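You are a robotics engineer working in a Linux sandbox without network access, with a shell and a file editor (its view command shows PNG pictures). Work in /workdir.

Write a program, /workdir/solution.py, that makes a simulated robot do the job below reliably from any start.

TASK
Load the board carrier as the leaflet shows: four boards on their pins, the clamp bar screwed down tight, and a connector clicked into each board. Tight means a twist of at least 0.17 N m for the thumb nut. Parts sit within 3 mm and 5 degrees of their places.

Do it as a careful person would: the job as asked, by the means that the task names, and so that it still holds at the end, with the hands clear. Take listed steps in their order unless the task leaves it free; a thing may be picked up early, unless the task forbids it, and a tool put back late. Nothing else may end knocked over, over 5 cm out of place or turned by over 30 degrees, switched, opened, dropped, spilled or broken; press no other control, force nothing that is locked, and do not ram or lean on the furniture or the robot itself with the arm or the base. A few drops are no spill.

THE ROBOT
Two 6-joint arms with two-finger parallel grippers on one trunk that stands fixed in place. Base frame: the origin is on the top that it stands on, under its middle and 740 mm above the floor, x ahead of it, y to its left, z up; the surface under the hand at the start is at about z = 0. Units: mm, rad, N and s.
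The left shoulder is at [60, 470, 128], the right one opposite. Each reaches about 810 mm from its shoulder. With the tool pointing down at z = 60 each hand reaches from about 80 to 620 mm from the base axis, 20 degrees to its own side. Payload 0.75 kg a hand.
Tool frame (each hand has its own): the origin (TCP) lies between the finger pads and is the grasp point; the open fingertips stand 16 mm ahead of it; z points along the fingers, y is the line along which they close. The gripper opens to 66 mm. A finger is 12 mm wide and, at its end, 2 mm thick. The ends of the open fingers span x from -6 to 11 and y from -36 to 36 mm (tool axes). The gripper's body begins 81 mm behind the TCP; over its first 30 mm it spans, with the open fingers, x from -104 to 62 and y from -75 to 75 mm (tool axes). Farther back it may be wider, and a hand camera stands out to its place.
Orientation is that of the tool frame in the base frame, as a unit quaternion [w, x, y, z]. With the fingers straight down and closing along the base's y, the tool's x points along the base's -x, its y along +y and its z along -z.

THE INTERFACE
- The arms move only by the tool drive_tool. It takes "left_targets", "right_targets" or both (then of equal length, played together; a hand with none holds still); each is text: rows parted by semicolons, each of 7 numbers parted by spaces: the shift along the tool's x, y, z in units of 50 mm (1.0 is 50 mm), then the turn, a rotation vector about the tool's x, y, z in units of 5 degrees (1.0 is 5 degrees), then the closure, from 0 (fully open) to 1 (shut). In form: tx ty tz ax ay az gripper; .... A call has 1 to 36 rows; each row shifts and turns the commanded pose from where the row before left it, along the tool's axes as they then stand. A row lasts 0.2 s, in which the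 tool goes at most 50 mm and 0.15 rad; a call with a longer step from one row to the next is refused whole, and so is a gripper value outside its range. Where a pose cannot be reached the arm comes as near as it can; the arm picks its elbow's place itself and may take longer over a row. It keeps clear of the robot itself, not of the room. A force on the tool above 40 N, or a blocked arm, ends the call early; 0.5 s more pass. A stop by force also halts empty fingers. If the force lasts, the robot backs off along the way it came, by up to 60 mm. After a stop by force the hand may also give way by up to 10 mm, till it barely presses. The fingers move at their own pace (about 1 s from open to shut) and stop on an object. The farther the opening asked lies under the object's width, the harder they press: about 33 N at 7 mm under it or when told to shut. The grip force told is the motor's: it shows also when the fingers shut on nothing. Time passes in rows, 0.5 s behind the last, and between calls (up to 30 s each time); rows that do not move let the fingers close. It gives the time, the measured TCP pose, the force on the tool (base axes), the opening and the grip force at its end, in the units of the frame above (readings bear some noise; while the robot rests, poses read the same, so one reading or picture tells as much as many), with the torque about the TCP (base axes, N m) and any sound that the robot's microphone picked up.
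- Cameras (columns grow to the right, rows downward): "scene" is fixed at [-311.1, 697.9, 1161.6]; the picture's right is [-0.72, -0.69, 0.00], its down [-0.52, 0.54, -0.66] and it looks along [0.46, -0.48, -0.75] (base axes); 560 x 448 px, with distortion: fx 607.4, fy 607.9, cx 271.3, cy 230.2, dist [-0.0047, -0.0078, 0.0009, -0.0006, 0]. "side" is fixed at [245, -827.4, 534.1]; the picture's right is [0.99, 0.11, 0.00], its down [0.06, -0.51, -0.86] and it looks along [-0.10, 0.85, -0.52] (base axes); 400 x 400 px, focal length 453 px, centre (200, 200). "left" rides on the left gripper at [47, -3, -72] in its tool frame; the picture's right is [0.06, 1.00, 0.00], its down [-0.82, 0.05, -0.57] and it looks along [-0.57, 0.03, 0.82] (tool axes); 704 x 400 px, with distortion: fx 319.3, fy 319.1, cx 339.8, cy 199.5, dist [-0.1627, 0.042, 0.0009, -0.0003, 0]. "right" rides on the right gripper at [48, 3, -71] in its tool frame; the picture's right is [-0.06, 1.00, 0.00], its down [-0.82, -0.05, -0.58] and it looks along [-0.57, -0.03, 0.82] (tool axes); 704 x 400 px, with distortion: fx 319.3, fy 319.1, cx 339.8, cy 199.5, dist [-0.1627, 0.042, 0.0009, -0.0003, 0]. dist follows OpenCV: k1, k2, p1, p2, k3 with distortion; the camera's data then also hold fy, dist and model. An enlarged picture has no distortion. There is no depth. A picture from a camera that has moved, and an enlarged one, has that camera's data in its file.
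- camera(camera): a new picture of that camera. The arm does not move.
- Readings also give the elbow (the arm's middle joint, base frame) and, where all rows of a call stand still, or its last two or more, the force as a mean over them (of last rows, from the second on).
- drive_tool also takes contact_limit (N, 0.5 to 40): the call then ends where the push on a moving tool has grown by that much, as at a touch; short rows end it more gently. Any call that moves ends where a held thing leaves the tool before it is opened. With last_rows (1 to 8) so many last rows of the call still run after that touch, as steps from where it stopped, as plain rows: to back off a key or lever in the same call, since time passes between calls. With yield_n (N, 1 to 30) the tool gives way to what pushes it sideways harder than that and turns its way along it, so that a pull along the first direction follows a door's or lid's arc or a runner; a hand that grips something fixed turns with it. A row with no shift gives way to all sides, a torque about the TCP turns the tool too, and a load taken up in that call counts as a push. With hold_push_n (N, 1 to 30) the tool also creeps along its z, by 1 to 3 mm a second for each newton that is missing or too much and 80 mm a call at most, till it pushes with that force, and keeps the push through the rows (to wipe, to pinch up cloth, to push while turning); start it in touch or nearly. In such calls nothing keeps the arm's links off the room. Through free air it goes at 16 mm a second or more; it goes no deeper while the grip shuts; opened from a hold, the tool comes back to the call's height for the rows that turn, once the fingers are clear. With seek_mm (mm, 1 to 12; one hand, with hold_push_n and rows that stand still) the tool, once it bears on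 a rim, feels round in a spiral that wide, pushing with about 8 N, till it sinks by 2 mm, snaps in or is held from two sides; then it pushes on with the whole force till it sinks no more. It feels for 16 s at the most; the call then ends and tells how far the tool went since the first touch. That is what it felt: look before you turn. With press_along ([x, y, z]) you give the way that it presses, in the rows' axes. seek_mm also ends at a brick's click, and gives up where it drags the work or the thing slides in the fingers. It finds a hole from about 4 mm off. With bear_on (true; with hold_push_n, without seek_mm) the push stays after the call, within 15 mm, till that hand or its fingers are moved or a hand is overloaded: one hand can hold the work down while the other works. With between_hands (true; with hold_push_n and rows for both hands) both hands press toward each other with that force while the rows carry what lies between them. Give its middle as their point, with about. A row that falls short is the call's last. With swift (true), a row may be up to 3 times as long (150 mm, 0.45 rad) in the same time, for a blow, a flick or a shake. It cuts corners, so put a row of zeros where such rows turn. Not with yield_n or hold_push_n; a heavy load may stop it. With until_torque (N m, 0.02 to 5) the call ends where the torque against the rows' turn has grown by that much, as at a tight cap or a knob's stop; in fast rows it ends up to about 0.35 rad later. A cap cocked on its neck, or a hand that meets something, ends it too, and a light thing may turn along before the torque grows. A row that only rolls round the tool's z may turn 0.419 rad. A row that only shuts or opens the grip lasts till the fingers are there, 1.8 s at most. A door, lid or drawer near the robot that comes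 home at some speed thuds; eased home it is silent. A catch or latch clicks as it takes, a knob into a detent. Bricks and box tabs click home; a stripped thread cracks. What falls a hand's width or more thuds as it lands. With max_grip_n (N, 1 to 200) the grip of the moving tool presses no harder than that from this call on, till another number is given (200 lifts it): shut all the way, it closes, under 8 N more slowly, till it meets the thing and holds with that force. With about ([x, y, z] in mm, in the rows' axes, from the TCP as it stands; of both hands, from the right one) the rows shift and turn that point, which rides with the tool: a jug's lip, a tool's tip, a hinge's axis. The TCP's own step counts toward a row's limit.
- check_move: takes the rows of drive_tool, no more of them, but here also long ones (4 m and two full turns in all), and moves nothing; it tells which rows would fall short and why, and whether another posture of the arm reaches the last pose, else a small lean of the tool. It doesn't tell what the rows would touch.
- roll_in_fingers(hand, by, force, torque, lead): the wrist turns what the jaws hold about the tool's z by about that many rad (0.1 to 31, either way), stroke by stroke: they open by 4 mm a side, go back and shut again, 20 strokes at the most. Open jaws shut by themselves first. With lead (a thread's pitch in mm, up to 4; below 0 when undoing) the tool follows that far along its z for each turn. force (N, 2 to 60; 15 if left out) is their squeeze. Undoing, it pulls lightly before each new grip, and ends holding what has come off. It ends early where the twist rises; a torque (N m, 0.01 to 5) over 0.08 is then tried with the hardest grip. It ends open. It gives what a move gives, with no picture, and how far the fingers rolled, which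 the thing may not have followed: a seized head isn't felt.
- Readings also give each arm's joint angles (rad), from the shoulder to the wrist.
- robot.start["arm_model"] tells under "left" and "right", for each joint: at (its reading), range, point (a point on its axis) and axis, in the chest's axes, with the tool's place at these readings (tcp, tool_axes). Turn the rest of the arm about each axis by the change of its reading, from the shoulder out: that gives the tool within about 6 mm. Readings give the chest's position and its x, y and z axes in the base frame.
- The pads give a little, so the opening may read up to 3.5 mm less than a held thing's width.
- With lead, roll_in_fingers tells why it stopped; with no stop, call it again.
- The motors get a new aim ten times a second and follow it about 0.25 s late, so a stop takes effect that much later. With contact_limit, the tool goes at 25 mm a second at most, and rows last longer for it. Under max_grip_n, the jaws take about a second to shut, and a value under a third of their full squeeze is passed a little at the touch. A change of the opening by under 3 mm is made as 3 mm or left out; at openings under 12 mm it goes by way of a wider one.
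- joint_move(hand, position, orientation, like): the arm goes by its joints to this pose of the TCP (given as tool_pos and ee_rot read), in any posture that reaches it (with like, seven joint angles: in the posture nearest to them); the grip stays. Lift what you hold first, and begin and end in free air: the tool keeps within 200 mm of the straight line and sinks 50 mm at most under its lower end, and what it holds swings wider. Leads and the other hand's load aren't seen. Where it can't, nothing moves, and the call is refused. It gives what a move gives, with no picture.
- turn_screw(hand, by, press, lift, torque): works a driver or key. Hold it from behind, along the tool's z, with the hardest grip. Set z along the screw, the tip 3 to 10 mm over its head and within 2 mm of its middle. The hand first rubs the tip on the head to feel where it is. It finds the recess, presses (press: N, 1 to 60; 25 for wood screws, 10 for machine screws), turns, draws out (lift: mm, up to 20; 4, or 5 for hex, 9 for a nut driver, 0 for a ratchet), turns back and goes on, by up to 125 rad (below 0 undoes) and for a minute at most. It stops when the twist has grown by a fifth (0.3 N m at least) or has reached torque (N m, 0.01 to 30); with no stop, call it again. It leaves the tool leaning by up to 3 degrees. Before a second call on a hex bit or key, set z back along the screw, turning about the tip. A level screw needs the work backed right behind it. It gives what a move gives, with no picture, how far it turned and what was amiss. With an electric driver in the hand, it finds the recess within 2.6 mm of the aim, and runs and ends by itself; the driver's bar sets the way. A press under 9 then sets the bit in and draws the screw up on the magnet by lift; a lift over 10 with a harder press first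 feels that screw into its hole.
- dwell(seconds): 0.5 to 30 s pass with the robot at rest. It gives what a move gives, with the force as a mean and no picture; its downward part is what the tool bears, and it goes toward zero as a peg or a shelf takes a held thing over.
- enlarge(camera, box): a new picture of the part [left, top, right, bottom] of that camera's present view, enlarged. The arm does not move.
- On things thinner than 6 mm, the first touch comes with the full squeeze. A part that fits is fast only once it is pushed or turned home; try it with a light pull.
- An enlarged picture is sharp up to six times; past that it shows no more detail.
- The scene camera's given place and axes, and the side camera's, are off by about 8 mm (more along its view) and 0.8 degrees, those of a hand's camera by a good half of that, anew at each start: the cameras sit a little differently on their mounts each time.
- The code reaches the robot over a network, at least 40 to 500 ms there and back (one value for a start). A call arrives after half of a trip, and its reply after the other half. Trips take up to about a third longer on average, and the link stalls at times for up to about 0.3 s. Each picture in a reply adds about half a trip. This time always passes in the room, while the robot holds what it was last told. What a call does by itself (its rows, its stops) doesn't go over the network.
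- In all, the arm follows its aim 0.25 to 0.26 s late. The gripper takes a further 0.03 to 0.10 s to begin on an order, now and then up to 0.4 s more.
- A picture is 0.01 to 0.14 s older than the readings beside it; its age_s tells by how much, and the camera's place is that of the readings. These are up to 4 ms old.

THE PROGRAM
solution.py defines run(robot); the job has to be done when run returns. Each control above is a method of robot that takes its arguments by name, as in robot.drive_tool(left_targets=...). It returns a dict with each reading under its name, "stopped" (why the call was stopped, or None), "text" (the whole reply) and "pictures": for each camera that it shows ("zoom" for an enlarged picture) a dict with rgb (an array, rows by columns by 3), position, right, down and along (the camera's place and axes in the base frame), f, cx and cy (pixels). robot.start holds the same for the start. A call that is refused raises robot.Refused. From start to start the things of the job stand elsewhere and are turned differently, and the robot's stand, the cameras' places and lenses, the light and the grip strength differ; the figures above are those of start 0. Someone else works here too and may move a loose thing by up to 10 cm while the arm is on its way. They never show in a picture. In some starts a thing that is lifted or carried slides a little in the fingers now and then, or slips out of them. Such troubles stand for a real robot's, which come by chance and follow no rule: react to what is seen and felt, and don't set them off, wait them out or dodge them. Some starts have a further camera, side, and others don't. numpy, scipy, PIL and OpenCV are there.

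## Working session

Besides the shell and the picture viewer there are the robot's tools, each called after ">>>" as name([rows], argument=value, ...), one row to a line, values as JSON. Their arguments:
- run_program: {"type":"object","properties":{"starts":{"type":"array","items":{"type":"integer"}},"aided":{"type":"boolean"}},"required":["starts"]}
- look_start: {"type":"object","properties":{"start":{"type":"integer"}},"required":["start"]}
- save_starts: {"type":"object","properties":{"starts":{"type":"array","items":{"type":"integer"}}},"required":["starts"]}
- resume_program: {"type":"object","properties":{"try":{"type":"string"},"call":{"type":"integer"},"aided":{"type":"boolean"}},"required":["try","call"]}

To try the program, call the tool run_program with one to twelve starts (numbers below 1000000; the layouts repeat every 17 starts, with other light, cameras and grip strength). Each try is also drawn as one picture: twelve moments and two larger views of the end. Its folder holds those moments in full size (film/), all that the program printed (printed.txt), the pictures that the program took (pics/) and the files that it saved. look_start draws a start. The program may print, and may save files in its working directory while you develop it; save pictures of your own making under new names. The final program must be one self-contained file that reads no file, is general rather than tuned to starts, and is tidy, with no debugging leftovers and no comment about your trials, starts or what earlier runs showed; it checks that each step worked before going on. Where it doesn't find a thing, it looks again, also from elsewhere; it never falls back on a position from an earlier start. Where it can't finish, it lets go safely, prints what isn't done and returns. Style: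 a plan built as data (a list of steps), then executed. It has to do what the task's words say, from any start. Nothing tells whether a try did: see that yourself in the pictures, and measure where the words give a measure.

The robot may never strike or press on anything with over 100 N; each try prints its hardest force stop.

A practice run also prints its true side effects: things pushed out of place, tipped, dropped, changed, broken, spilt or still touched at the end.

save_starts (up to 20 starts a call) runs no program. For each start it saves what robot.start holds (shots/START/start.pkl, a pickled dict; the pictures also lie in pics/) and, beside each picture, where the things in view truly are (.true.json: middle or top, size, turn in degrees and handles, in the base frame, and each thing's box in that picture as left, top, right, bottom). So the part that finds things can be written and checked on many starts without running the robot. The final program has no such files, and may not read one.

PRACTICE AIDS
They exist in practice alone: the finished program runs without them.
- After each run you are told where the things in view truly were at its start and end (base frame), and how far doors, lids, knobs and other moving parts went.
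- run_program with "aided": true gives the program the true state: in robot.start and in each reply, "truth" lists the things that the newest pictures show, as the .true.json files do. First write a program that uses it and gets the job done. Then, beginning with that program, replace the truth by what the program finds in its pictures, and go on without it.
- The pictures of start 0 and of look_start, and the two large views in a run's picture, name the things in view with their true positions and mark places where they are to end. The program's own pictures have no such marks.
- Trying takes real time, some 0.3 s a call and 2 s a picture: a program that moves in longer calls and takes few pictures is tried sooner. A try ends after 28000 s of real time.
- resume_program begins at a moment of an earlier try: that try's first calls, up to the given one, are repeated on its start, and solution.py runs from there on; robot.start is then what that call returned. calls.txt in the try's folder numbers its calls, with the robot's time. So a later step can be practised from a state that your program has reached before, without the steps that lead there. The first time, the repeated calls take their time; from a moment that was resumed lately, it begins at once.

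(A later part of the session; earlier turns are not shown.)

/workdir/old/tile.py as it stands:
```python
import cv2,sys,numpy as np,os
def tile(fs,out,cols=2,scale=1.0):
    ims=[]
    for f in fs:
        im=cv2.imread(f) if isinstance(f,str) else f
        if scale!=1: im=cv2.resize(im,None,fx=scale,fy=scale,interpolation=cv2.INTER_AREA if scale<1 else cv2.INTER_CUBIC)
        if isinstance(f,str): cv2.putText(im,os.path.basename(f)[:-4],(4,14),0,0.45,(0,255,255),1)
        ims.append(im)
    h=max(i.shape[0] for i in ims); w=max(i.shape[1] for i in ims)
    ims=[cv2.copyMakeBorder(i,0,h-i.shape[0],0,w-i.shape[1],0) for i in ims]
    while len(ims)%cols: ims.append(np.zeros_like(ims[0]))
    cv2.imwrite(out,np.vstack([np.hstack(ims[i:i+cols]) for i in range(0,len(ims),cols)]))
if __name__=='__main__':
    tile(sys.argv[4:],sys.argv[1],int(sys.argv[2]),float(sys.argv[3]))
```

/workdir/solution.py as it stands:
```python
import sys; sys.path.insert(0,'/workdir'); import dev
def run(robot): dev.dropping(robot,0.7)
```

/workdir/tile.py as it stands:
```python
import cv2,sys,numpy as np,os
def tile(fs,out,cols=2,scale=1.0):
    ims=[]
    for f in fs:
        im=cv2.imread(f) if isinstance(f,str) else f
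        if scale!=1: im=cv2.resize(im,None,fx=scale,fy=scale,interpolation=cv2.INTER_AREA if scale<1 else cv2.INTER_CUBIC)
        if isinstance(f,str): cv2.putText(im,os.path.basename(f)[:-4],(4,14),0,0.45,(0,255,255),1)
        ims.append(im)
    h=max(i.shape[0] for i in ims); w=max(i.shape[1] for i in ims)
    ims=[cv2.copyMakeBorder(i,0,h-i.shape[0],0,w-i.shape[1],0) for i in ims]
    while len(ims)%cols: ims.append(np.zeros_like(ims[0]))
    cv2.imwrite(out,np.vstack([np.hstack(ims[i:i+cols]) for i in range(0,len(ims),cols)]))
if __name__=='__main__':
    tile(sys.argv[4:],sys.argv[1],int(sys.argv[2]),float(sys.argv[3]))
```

View /workdir/v/a.png

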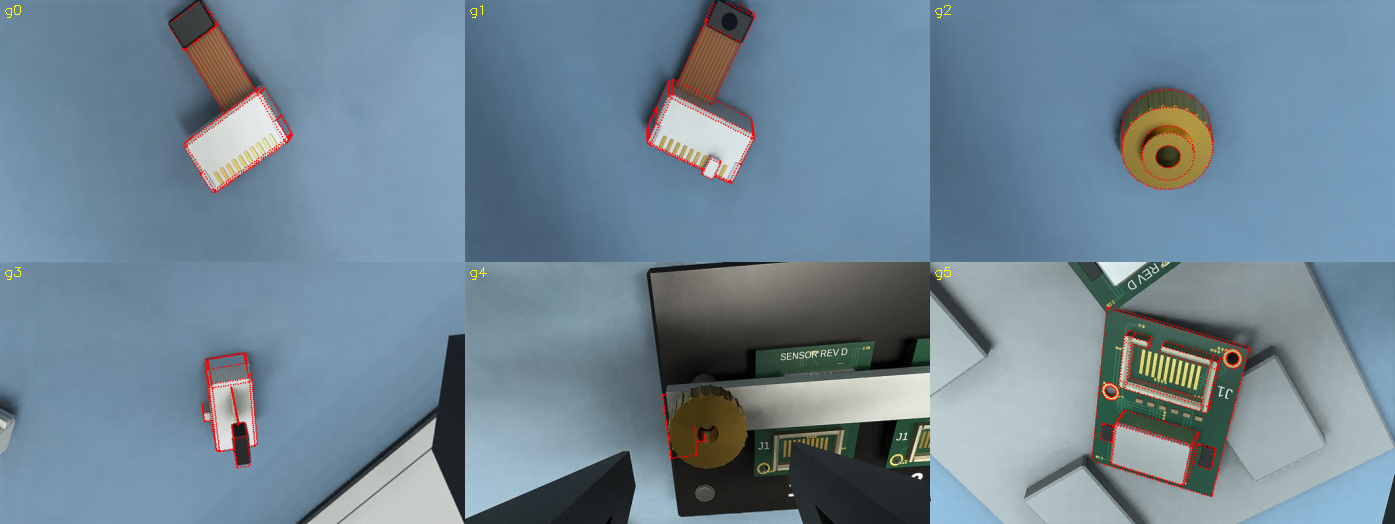

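```bash
cd /workdir && wc -l src/*.py && cat build.py && cat drv_full.py && cat dev.py
```

```text
    95 src/a_base.py
   118 src/b_shape.py
   184 src/c_view.py
   165 src/d_parts.py
    55 src/e_kin.py
   244 src/f_hand.py
   162 src/g_bench.py
   131 src/h_map.py
   295 src/i_find.py
   174 src/j_plan.py
   295 src/k_skills.py
   126 src/l_nuts.py
   104 src/z_run.py
  2148 total
import glob,re,sys
text=''.join(open(f).read() for f in sorted(glob.glob('/workdir/src/*.py')))
text=''.join(l for l in text.splitlines(True) if '# DEV' not in l)
text=re.sub(r'\n{4,}','\n\n\n',text)
open(sys.argv[1] if len(sys.argv)>1 else '/workdir/solution.py','w').write(text)
import sys; sys.path.insert(0,'/workdir'); import dev
def run(robot): dev.full(robot)
import sys,json,glob,pickle,os,time
def loadsrc(names,g):
    for n in names: exec(compile(open(n).read(),n,'exec'),g)
loadsrc(sorted(glob.glob('/workdir/src/*.py')),globals())
from tile import tile
np.set_printoptions(precision=2,suppress=True,linewidth=200)
DEG=np.array([1,1,1,57.3,57.3,57.3])
def loadpic(f):
    d=json.load(open(f[:-4]+'.json')); d['rgb']=cv2.imread(f)[:,:,::-1].copy(); return d
def draw(view,items,scale=1,gain=1.0,im=None,first=0):
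    if im is None:
        im=(255*np.clip(view.rgb[:,:,::-1]/255,0,1)**(1/gain)).astype(np.uint8).copy()
        if scale!=1: im=cv2.resize(im,None,fx=scale,fy=scale,interpolation=cv2.INTER_CUBIC)
    for k,(shape,T) in enumerate(items):
        rows=view.edges(shape,T)
        if len(rows)==0: continue
        px=view.project(apply(T,rows[:,:3]))
        for p in (px+0.5)*scale-0.5:
            x,y=int(round(p[0])),int(round(p[1]))
            im[max(y,0):y+2,max(x,0):x+2]=[(0,0,255),(0,255,0),(255,0,255),(0,255,255)][(k+first)%4]
    return im
LOG=[]
def watch(save=True,quiet=False):
    """log every sight() with an overlay"""
    old=Bench.sight
    def sight(self,view,thing,guesses,*a,**k):
        t=time.time(); fit=old(self,view,thing,guesses,*a,**k); n=len(LOG); LOG.append(n)
        who=sys._getframe(1).f_code.co_name
        if not hasattr(view,'n'): view.n=n; view.im=None; view.k=0
        if not quiet: print(f"{n:3d} {who[:9]} {view.hand.name[0]} {thing.kind.name[:5]} f={fit.found:.2f} L={fit.length:.0f} at {fit.T[:3,3].round(1)} yaw {yaw_of(fit.T):.1f} tilt {tilt_of(fit.T):.1f} d {(apart(guesses[0],fit.T)*DEG).round(1)} {time.time()-t:.1f}s")
        if save:
            os.makedirs('o',exist_ok=True)
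            view.im=draw(view,[(thing.kind.shape,fit.T)],im=view.im,first=view.k); view.k+=1
            cv2.imwrite(f'o/{view.n:03d}.jpg',view.im)
            d=dict(view.__dict__,rgb=cv2.imencode('.png',view.rgb.astype(np.uint8))[1],tone=None,maps={},hand=view.hand.name,im=None,screen=view.screen.solids,fingers=None)
            pickle.dump(dict(view=d,kind=thing.kind.name,T=fit.T,found=fit.found,guesses=guesses,a=a,k=k,who=who),open(f'o/{n:03d}.pkl','wb'))
        return fit
    Bench.sight=sight
def reload_sight(f):
    D=pickle.load(open(f,'rb')); v=View.__new__(View); v.__dict__.update(D['view'])
    v.rgb=cv2.imdecode(v.rgb,1).astype(np.float32); v.tone=cv2.GaussianBlur(np.sqrt(v.rgb+12)*16,(0,0),0.7); v.screen=Shape(v.screen,step=1000)
    D['view']=v; D['kind']={k.name:k for k in (CARRIER,BOARD,BAR,NUT,CONNECTOR)}[D['kind']]
    return D
def compare(b,robot):
    tr={}
    for t in ALLTRUTH: tr[(t['name'],tuple(np.round(t['centre'])))]=t
    for th in b.things:
        c=[t for t in tr.values() if th.kind.name in t['name'] and 'rest' not in t['name'] and 'leaflet' not in t['name'] and (th.kind is CARRIER)==('carrier' in t['name'])]
        if c:
            t=min(c,key=lambda t:norm(th.T[:2,3]-t['centre'][:2])); print('  vs truth',th.kind.name,(th.T[:2,3]-t['centre'][:2]).round(1),round(wrap(yaw_of(th.T)-t['yaw']),1))
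ALLTRUTH=[]
class Spy:
    """robot wrapper: keeps truth and logs notable replies"""
    def __init__(s,robot,verbose=False):
        s.r=robot; s.start=robot.start; s.Refused=robot.Refused; s.n=0; s.verbose=verbose; s.truth=robot.start.get('truth',[]); ALLTRUTH.extend(s.truth)
    def __getattr__(s,name):
        def call(**k):
            s.n+=1
            r=getattr(s.r,name)(**k)
            if 'truth' in r: s.truth=r['truth']; ALLTRUTH.extend(s.truth)
            opts={a:v for a,v in k.items() if 'targets' not in a and a!='press_along'}
            if r.get('stopped') or s.verbose or name in('roll_in_fingers','dwell') or (name=='drive_tool' and opts) or 'sound' in r:
                print(f'   [{s.n}] {name} {opts} stopped={r.get("stopped")}',{a:v for a,v in r.items() if a not in('text','truth','pictures','stopped') and not a.startswith(('left_','right_','chest')) and 'joints allow' not in a})
            return r
        return call

KINDS={k.name:k for k in (CARRIER,BOARD,BAR,NUT,CONNECTOR)}
class _P(pickle.Pickler):
    def persistent_id(s,o):
        if isinstance(o,Kind): return o.name
        if isinstance(o,Spy): return 'robot'
class _U(pickle.Unpickler):
    def persistent_load(s,i): return s.robot if i=='robot' else KINDS[i]
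def ck(robot,tag,*state):
    """checkpoint for resume_program"""
    os.makedirs('ck',exist_ok=True); _P(open(f'ck/{robot.n}.pkl','wb')).dump(state); print('CK',robot.n,tag)
def unck(robot,run,n):
    u=_U(open(f'/workdir/runs/{run}/ck/{n}.pkl','rb')); u.robot=robot; robot.n=n; return u.load()
def tell(hand,tag,thing=None,seat=None):
    r=hand.reply; h=hand.name
    print('     ',tag,'t',r.get('t'),(apart(seat.T,thing.T)*DEG).round(2) if thing else hand.T[:3,3],'F',r[h+'_wrist_force'],'M',r[h+'_wrist_torque'],'open',hand.opening)
def trouble(bench):
    import traceback; print('   TRACE',' < '.join(f'{f.name}:{f.lineno}' for f in traceback.extract_tb(sys.exc_info()[2])[::-1]))
    bench.robot.camera(camera='scene'); print('   TRUTH',[(t['name'][-9:],t['centre'],t['yaw'],t['foot_top_z']) for t in bench.robot.truth if 'leaflet' not in t['name']])
def full(robot):
    sys.stdout=open('log.txt','w',buffering=1); t=time.time(); watch(); run(Spy(robot)); print('WALL',time.time()-t)
def again(robot,name,n):
    sys.stdout=open('log.txt','w',buffering=1); t=time.time(); watch(); b,plan=unck(Spy(robot),name,n)
    print(carry_out(b,plan,recover)); print('WALL',time.time()-t)
def truenut(bench,nut):
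    c=[t for t in bench.robot.truth if 'thumb' in t['name'] and norm(nut.T[:2,3]-t['centre'][:2])<30]
    return (c[0]['yaw'],c[0]['foot_top_z'][0]) if c else None
ERR=[]

def dropping(robot,p,kinds=('board','bar','nut','connector')):
    """dev test of the recovery: open the fingers under way"""
    sys.stdout=open('log.txt','w',buffering=1); t=time.time(); watch(); spy=Spy(robot); G=globals()
    rng=np.random.default_rng(int(abs(robot.start['left_tool_pos'][0])*10+abs(robot.start['right_tool_pos'][1])*1000)); armed=[]; done=set(); old=G['pick']
    def pick(bench,thing,move):
        old(bench,thing,move); key=(thing.kind.name,sum(x.fitted for x in bench.things))
        if key not in done and thing.kind.name in kinds and rng.random()<p: armed.append((move.hand.name,move.hold.width,thing.kind.name))
        done.add(key)
    G['pick']=pick
    drive=spy.__getattr__('drive_tool')
    def drive_tool(**k):
        if armed and armed[0][0]+'_targets' in k:
            h,w,name=armed[0]; rows=k[h+'_targets'].split('; ')
            if len(rows)>=8:
                armed.clear(); n=int(min(rng.exponential(6),len(rows)-4))
                rows=rows[:n]+[r.rsplit(' ',1)[0]+f' {1-(w+5)/66:.3f}' for r in rows[n:n+4]]
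                drive(**{h+'_targets':'; '.join(rows)}); r=dict(drive(**{h+'_targets':'0 0 0 0 0 0 1'})); r['stopped']=f'DROP {name} row {n} at {r[h+"_tool_pos"]}'
                return r
        return drive(**k)
    spy.drive_tool=drive_tool
    b=Bench(spy); print(carry_out(b,[("cameras checked", get_ready), ("carrier and parts found", take_stock)], park))
    for title,action,*args in loading_plan(b):
        if action is plug_in and not occupant(b,BOARD,args[0]): continue
        if action in (run_down,tighten): continue
        for attempt in range(4):
            try:
                if attempt: recover(b)
                ck(spy,title,b,[(title,action,*args)]); action(b,*args); print('done:',title); break
            except (Setback,robot.Refused) as e:
                print(f"setback at '{title}': {e}"); trouble(b)
        else:
            print('NOT DONE',title)
            try: give_up(b)
            except Setback: pass
    print('WALL',time.time()-t)
```

```bash
cd /workdir && cat src/a_base.py src/b_shape.py src/c_view.py
```

```text
import collections
import contextlib
import itertools

import cv2
import numpy as np
from scipy.optimize import least_squares
from scipy.spatial import ConvexHull
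from scipy.spatial.transform import Rotation

UP = np.array([0, 0, 1.0])
DOWNWARD = np.diag([-1.0, 1, -1])


class Setback(Exception):
    """A step did not come out as it should."""


class NoWay(Setback):
    """A hand cannot get to where it is wanted."""


# ---------------------------------------------------------------- poses (4 x 4, mm)

def pose(xyz=(0, 0, 0), yaw=0.0, turn=None):
    """A pose from a place and either a yaw in degrees or a rotation matrix."""
    T = np.eye(4)
    T[:3, :3] = spin([0, 0, np.radians(yaw)]) if turn is None else turn
    T[:3, 3] = xyz
    return T


def spin(vector):
    return cv2.Rodrigues(np.asarray(vector, float))[0]


def spin_vector(R):
    return Rotation.from_matrix(R).as_rotvec()


def inverse(T):
    return pose(-T[:3, :3].T @ T[:3, 3], turn=T[:3, :3].T)


def apply(T, points):
    return np.asarray(points, float) @ T[:3, :3].T + T[:3, 3]


def twist(step):
    """The pose of a small step: three shifts and a rotation vector."""
    return pose(step[:3], turn=spin(step[3:]))


def untwist(T):
    return np.r_[T[:3, 3], spin_vector(T[:3, :3])]


def yaw_of(T):
    return np.degrees(np.arctan2(T[1, 0], T[0, 0]))


def tilt_of(T):
    return np.degrees(np.arccos(np.clip(T[2, 2], -1, 1)))


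def wrap(degrees):
    return (degrees + 180) % 360 - 180


def norm(v, axis=None):
    return np.linalg.norm(v, axis=axis)


def spread(shift, turn):
    """Standard deviations of a pose, from mm and degrees."""
    return np.r_[np.broadcast_to(shift, 3), np.radians(np.broadcast_to(turn, 3))]


def raised(T, mm):
    return pose(mm * UP) @ T


def turned(T, yaw):
    """The pose turned about the vertical through its own origin."""
    return pose(T[:3, 3], turn=spin(np.radians(yaw) * UP) @ T[:3, :3])


def apart(A, B):
    """The shift and the turn, in base axes, that lead from one pose to another."""
    return np.r_[B[:3, 3] - A[:3, 3], spin_vector(B[:3, :3] @ A[:3, :3].T)]


def nudged(T, step):
    """The pose shifted and turned about its own origin, in base axes."""
    return pose(T[:3, 3] + step[:3], turn=spin(step[3:]) @ T[:3, :3])


# ---------------------------------------------------------------- shapes

def block(x, y, z, bevel=0.0):
    """Corners of a box with the given spans and bevelled edges."""
    return np.array([[x[i] + bevel * (1 - 2 * i) * (axis != 0), y[j] + bevel * (1 - 2 * j) * (axis != 1),
                      z[k] + bevel * (1 - 2 * k) * (axis != 2)]
                     for i in (0, 1) for j in (0, 1) for k in (0, 1) for axis in range(3 if bevel else 1)], float)


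def ring(x, y, z, radius, sides=24):
    a = np.arange(sides) * 2 * np.pi / sides
    return np.c_[x + radius * np.cos(a), y + radius * np.sin(a), np.full(sides, float(z))]


def rod(x, y, *levels, sides=24):
    """Corners of an upright round solid from (height, radius) pairs."""
    return np.vstack([ring(x, y, z, radius, sides) for z, radius in levels])


def edge_rows(a, b, n1, n2, step):
    """Points along an edge, each with the edge's direction, its two faces' normals and its length."""
    length = norm(b - a)
    count = max(1, int(round(length / step)))
    points = a + (np.arange(count)[:, None] + 0.5) / count * (b - a)
    return np.c_[points, np.tile(np.r_[(b - a) / length, n1, n2, length / count], (count, 1))]


class Shape:
    """Convex solids and level marks, as points along their edges and as things that hide or block.

    A mark shows from the side on which its loop runs anticlockwise.
    """

    def __init__(self, solids=(), marks=(), step=2.0):
        self.solids, self.planes, rows = list(solids), [], [np.zeros((0, 13))]
        for corners in solids:
            hull = ConvexHull(corners)
            self.planes.append(np.unique(hull.equations.round(4), axis=0))
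            for i, face in enumerate(hull.simplices):
                for k, j in enumerate(hull.neighbors[i]):
                    n1, n2 = hull.equations[i, :3], hull.equations[j, :3]
                    if j > i and n1 @ n2 < 0.9999:
                        rows.append(edge_rows(*corners[np.delete(face, k)], n1, n2, step))
        for loop in marks:
            facing = np.sign(np.cross(loop[1] - loop[0], loop[2] - loop[1])[2]) * UP
            rows += [edge_rows(a, b, facing, facing, step) for a, b in zip(loop, np.roll(loop, -1, axis=0))]
        self.rows = np.vstack(rows)

    @property
    def corners(self):
        return np.vstack(self.solids)

    def moved(self, T):
        shape, R = Shape(), T[:3, :3]
        shape.solids = [apply(T, s) for s in self.solids]
        shape.planes = [np.c_[p[:, :3] @ R.T, p[:, 3] - p[:, :3] @ R.T @ T[:3, 3]] for p in self.planes]
        shape.rows = np.c_[apply(T, self.rows[:, :3]),
                           (self.rows[:, 3:12].reshape(-1, 3) @ R.T).reshape(-1, 9), self.rows[:, 12]]
        return shape

    def __add__(self, other):
        shape = Shape()
        shape.solids, shape.planes = self.solids + other.solids, self.planes + other.planes
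        shape.rows = np.vstack([self.rows, other.rows])
        return shape

    def hides(self, eye, points, grow=-0.1):
        """Which of the points lie behind or inside a solid, as seen from the eye."""
        hidden = np.zeros(len(points), bool)
        rays = points - eye
        unit = rays / norm(rays, 1)[:, None]
        for corners, planes in zip(self.solids, self.planes):
            middle = corners.mean(0) - eye
            radius = norm(corners - eye - middle, 1).max() + abs(grow)
            near = np.flatnonzero(middle @ middle - (unit @ middle) ** 2 < radius ** 2)
            rate = rays[near] @ planes[:, :3].T
            rate[np.abs(rate) < 1e-9] = 1e-9
            at = (grow - planes[:, 3] - planes[:, :3] @ eye) / rate
            enter = np.where(rate < 0, at, 0).max(1, initial=0)
            hidden[near] |= enter < np.where(rate > 0, at, 1).min(1, initial=1)
        return hidden

    def edges(self, eye):
        """The edge points that show from the eye, as rows of point, direction and length."""
        rows = self.rows
        rays = eye - rows[:, :3]
        faces = [(rays * rows[:, k:k + 3]).sum(1) > 0 for k in (6, 9)]
        bend = (rows[:, 6:9] * rows[:, 9:12]).sum(1)
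        rounded = (bend > 0.9) & (bend < 0.9999)
        rows = rows[np.where(rounded, faces[0] ^ faces[1], faces[0] | faces[1])]
        return rows[~self.hides(eye, rows[:, :3])][:, [0, 1, 2, 3, 4, 5, 12]]


class Bulk:
    """A shape made ready for quick questions about room."""

    def __init__(self, shape):
        self.planes = shape.planes
        self.points = np.vstack([shape.rows[:, :3], shape.corners])
        self.low, self.high = (np.array([pick(s, 0) for s in shape.solids]) for pick in (np.min, np.max))

    def distance(self, points, most):
        """How near the points come to the solids, up to the given distance."""
        points = points[np.all((points > self.low.min(0) - most) & (points < self.high.max(0) + most), 1)]
        if len(points):
            near = np.all((self.low < points.max(0) + most) & (self.high > points.min(0) - most), 1)
            for k in np.flatnonzero(near):
                box = np.maximum(self.low[k] - points, points - self.high[k]).max(1)
                close = box < most
                faces = (points[close] @ self.planes[k][:, :3].T + self.planes[k][:, 3]).max(1)
                most = np.maximum(faces, box[close]).min(initial=most)
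        return most

    def gap(self, other, T, most):
        """The gap to another bulk at the pose T, up to the given width."""
        return other.distance(apply(inverse(T), self.points), self.distance(apply(T, other.points), most))


# ---------------------------------------------------------------- pictures

class View:
    """One picture with its lens, its camera's pose and the solids that may hide things in it."""

    def __init__(self, picture):
        self.rgb = picture["rgb"].astype(np.float32)
        self.size = np.array(self.rgb.shape[1::-1])
        self.focal = np.array([picture["f"], picture.get("fy", picture["f"])])
        self.centre = np.array([picture["cx"], picture["cy"]]) - 0.5
        self.dist = np.array(picture.get("dist", np.zeros(5)), float)
        axes = np.array([picture["right"], picture["down"], picture["along"]]).T
        self.told = pose(picture["position"], turn=Rotation.from_matrix(axes).as_matrix())
        self.tone = cv2.GaussianBlur(np.sqrt(self.rgb + 12) * 16, (0, 0), 0.7)
        self.camera, self.screen, self.maps = self.told, Shape(), {}

    @property
    def eye(self):
        return self.camera[:3, 3]

    def depth(self, points):
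        return (points - self.eye) @ self.camera[:3, 2]

    def project(self, points):
        local = (points - self.eye) @ self.camera[:3, :3]
        depth = np.maximum(local[..., 2], 1e-3)
        x, y = np.clip(local[..., 0] / depth, -3, 3), np.clip(local[..., 1] / depth, -3, 3)
        k1, k2, p1, p2 = self.dist[:4]
        r = x * x + y * y
        s = 1 + k1 * r + k2 * r * r
        bent = np.stack([x * s + 2 * p1 * x * y + p2 * (r + 2 * x * x),
                         y * s + p1 * (r + 2 * y * y) + 2 * p2 * x * y], -1)
        return bent * self.focal + self.centre

    def inside(self, pixels, margin=2):
        return np.all((pixels > margin) & (pixels < self.size - 1 - margin), axis=-1)

    def shows(self, points, grow=0.0):
        shown = self.inside(self.project(points), 3) & (self.depth(points) > 20)
        shown[shown] = ~self.screen.hides(self.eye, points[shown], grow)
        return shown

    def sample(self, image, pixels):
        return cv2.remap(image, pixels.astype(np.float32), None, cv2.INTER_LINEAR, borderMode=cv2.BORDER_REPLICATE)

    def edges(self, shape, T):
        """The shape's edge points that show in this picture, in the shape's frame."""
        rows = shape.edges(apply(inverse(T), self.eye))
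        return rows[self.shows(apply(T, rows[:, :3]))]

    def across(self, rows, T):
        """Pixels of edge points, their unit normals, and the pixels per mm along the edge."""
        pixels = self.project(apply(T, rows[:, :3]))
        along = (self.project(apply(T, rows[:, :3] + 0.1 * rows[:, 3:6])) - pixels) * 10
        scale = np.maximum(norm(along, 1), 1e-6)
        return pixels, along[:, ::-1] * [-1, 1] / scale[:, None], scale

    def steps(self, pixels, normals, reach):
        """Strength of the picture's steps at whole-pixel offsets along the normals."""
        offsets = np.arange(-reach - 2, reach + 3)
        line = pixels[:, None] + normals[:, None] * offsets[:, None]
        side = (normals[:, ::-1] * [1.5, -1.5])[:, None]
        tone = sum(self.sample(self.tone, line + k * side) for k in (-1, 0, 1)) / 3
        return norm(tone[:, 2:] - tone[:, :-2], 2) / np.sqrt(3)

    def match(self, pixels, normals, reach):
        """For each edge point, the offset in pixels to the step that suits it best, and its strength."""
        power = self.steps(pixels, normals, reach)
        before, mid, after = power[:, :-2], power[:, 1:-1], power[:, 2:]
        peak = (mid > before) & (mid >= after)
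        offsets = np.arange(-reach, reach + 1) + np.where(
            peak, 0.5 * (before - after) / np.minimum(before - 2 * mid + after, -1e-6), 0)
        merit = peak * mid / (mid + 25) * np.exp(-0.5 * (offsets / (0.6 * reach)) ** 2)
        pick = np.arange(len(pixels)), merit.argmax(1)
        return offsets[pick], (mid * peak)[pick]

    def edge_maps(self, shrink):
        """How sure an edge lies near each pixel of the shrunk picture, for eight directions of its normal."""
        if shrink not in self.maps:
            tone = cv2.resize(self.tone, None, fx=1 / shrink, fy=1 / shrink, interpolation=cv2.INTER_AREA)
            tone = cv2.GaussianBlur(tone, (0, 0), 0.7)
            gx, gy = (cv2.Sobel(tone, -1, *d, ksize=3) / 4 for d in ((1, 0), (0, 1)))
            xx, xy, yy = (gx * gx).mean(2), (gx * gy).mean(2), (gy * gy).mean(2)
            maps = []
            for angle in np.arange(8) * np.pi / 8:
                c, s = np.cos(angle), np.sin(angle)
                power = c * c * xx + 2 * c * s * xy + s * s * yy
                sure = ((power / (xx + yy + 1e-3)) ** 3 * power / (power + 64)).astype(np.float32)
                sure = cv2.GaussianBlur(cv2.dilate(sure, np.ones((3, 3), np.uint8)), (0, 0), 1)
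                maps.append(sure - 0.5 * cv2.blur(sure, (19, 19)))
            self.maps[shrink] = maps
        return self.maps[shrink]

    def search(self, shape, guesses, reach_mm, grain_mm, keep, normal=None):
        """The poses that suit the picture best, from the guesses slid across the normal or the line of sight."""
        best, shown = [], None
        for T in guesses:
            if shown is None or norm(apart(shown, T)[3:]) > 0.25:
                rows, shown = self.edges(shape, T), T
                rows = rows[::1 + len(rows) // 300]
            pixels, normals, scale = self.across(rows, T)
            ok = self.inside(pixels)
            if ok.sum() < 12:
                continue
            centre = apply(T, rows[ok, :3].mean(0))
            if not best:
                per_mm = self.focal[0] / self.depth(centre)
                shrink = max(1, round(grain_mm * per_mm))
                reach = int(np.clip(reach_mm * per_mm / shrink, 2, 90))
                maps = [cv2.copyMakeBorder(m, *[reach + 1] * 4, cv2.BORDER_CONSTANT) for m in self.edge_maps(shrink)]
            bins = np.round(np.arctan2(normals[:, 1], normals[:, 0]) * 8 / np.pi).astype(int) % 8
            weights = (rows[:, 6] * scale)[ok]
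            score = np.zeros((2 * reach + 1, 2 * reach + 1), np.float32)
            for (x, y), b, w in zip(((pixels[ok] + 0.5) / shrink).astype(int) + 1, bins[ok], weights / weights.sum()):
                score += np.float32(w) * maps[b][y:y + 2 * reach + 1, x:x + 2 * reach + 1]
            slope = (self.project(centre + np.eye(3)) - self.project(centre)).T / shrink
            slope = np.vstack([slope, centre - self.eye if normal is None else normal])
            for _ in range(2):
                y, x = np.unravel_index(score.argmax(), score.shape)
                best.append((score[y, x], pose(np.linalg.solve(slope, [x - reach, y - reach, 0])) @ T))
                score[max(y - 3, 0):y + 4, max(x - 3, 0):x + 4] = -1
        best.sort(key=lambda item: -item[0])
        return [T for _, T in best[:keep]]


class Fit:
    """A shape's pose, what the edges alone tell of it, and the share and length of edges found and looked for."""

    def __init__(self, T, information=np.zeros((6, 6)), found=0.0, length=0.0):
        self.T, self.information, self.found, self.length = T, information, found, length


def fit_edges(views, shape, guess, doubt, reach_mm=(2, 1.2, 0.7, 0.5), start=None):
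    """Pull a shape's edges onto the steps in pictures; doubt is the guess's spread in the shape's own axes."""
    T, prior = guess if start is None else start, np.diag(doubt ** -2.0)
    for stage, mm in enumerate(reach_mm):
        if stage in (0, len(reach_mm) - 2):
            shown = [(view, view.edges(shape, T)) for view in views]
        parts = []
        for view, rows in shown:
            if len(rows) < 12:
                continue
            points = apply(T, rows[:, :3])
            per_mm = view.focal[0] / np.median(view.depth(points))
            reach = int(np.clip(round(mm * per_mm), 2, 30))
            pixels, normals, scale = view.across(rows, T)
            offsets, power = view.match(pixels, normals, reach)
            slope = np.stack([((view.project(points + 0.1 * T[:3, k]) - pixels) * normals).sum(1) * 10
                              for k in range(3)], 1)
            seen = rows[:, 6] * np.minimum(1, scale / per_mm)
            sigma = np.hypot(0.35, 0.06 * per_mm)
            parts.append(np.c_[slope, np.cross(rows[:, :3], slope), offsets, power ** 2 / (power ** 2 + 36),
                               seen, np.full(len(rows), sigma), np.full(len(rows), max(0.3 * reach, 1.5 * sigma))])
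        if not parts:
            return Fit(T)
        data = np.vstack(parts)
        J, (offsets, strength, seen, sigma, width) = data[:, :6], data[:, 6:].T
        off, step = untwist(inverse(guess) @ T), np.zeros(6)
        for _ in range(5):
            agree = strength / (1 + ((offsets - J @ step) / width) ** 2) ** 2
            weight = agree * seen / 6 / np.maximum(sigma, width / 1.5) ** 2
            information = J.T @ (J * weight[:, None])
            step = np.linalg.solve(information + prior, J.T @ (weight * offsets) - prior @ off)
        T = T @ twist(step)
    found = (strength * seen * (np.abs(offsets - J @ step) < 2.2 * sigma)).sum() / seen.sum()
    return Fit(T, information, found, seen.sum())


def best_fit(view, shape, guesses, doubt, reach_mm, grain_mm=0.7, keep=4, normal=None):
    """Search round the guesses, fit the likeliest poses, and try the best one a little nearer and farther."""
    fits = [(Fit(guesses[0]), None)]
    reaches = [mm for mm in (4 * grain_mm, 2.5 * grain_mm, 1.5 * grain_mm) if mm > 0.8] + [0.7, 0.5]
    for start in view.search(shape, guesses, reach_mm, grain_mm, keep, normal):
        guess = min(guesses, key=lambda T: norm(apart(T, start)[3:]) + 1e-4 * norm(apart(T, start)[:3]))
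        fits.append((fit_edges([view], shape, guess, doubt, reaches, start), guess))
    best, guess = max(fits, key=lambda item: item[0].found)
    rows = view.edges(shape, best.T)
    if best.found < 0.25 or len(rows) == 0:
        return best
    ray = apply(best.T, rows[:, :3].mean(0)) - view.eye
    return max([best] + [fit_edges([view], shape, guess, doubt, reaches[-3:], pose(share * ray) @ best.T)
                         for share in (-0.02, 0.02)], key=lambda fit: fit.found)
```

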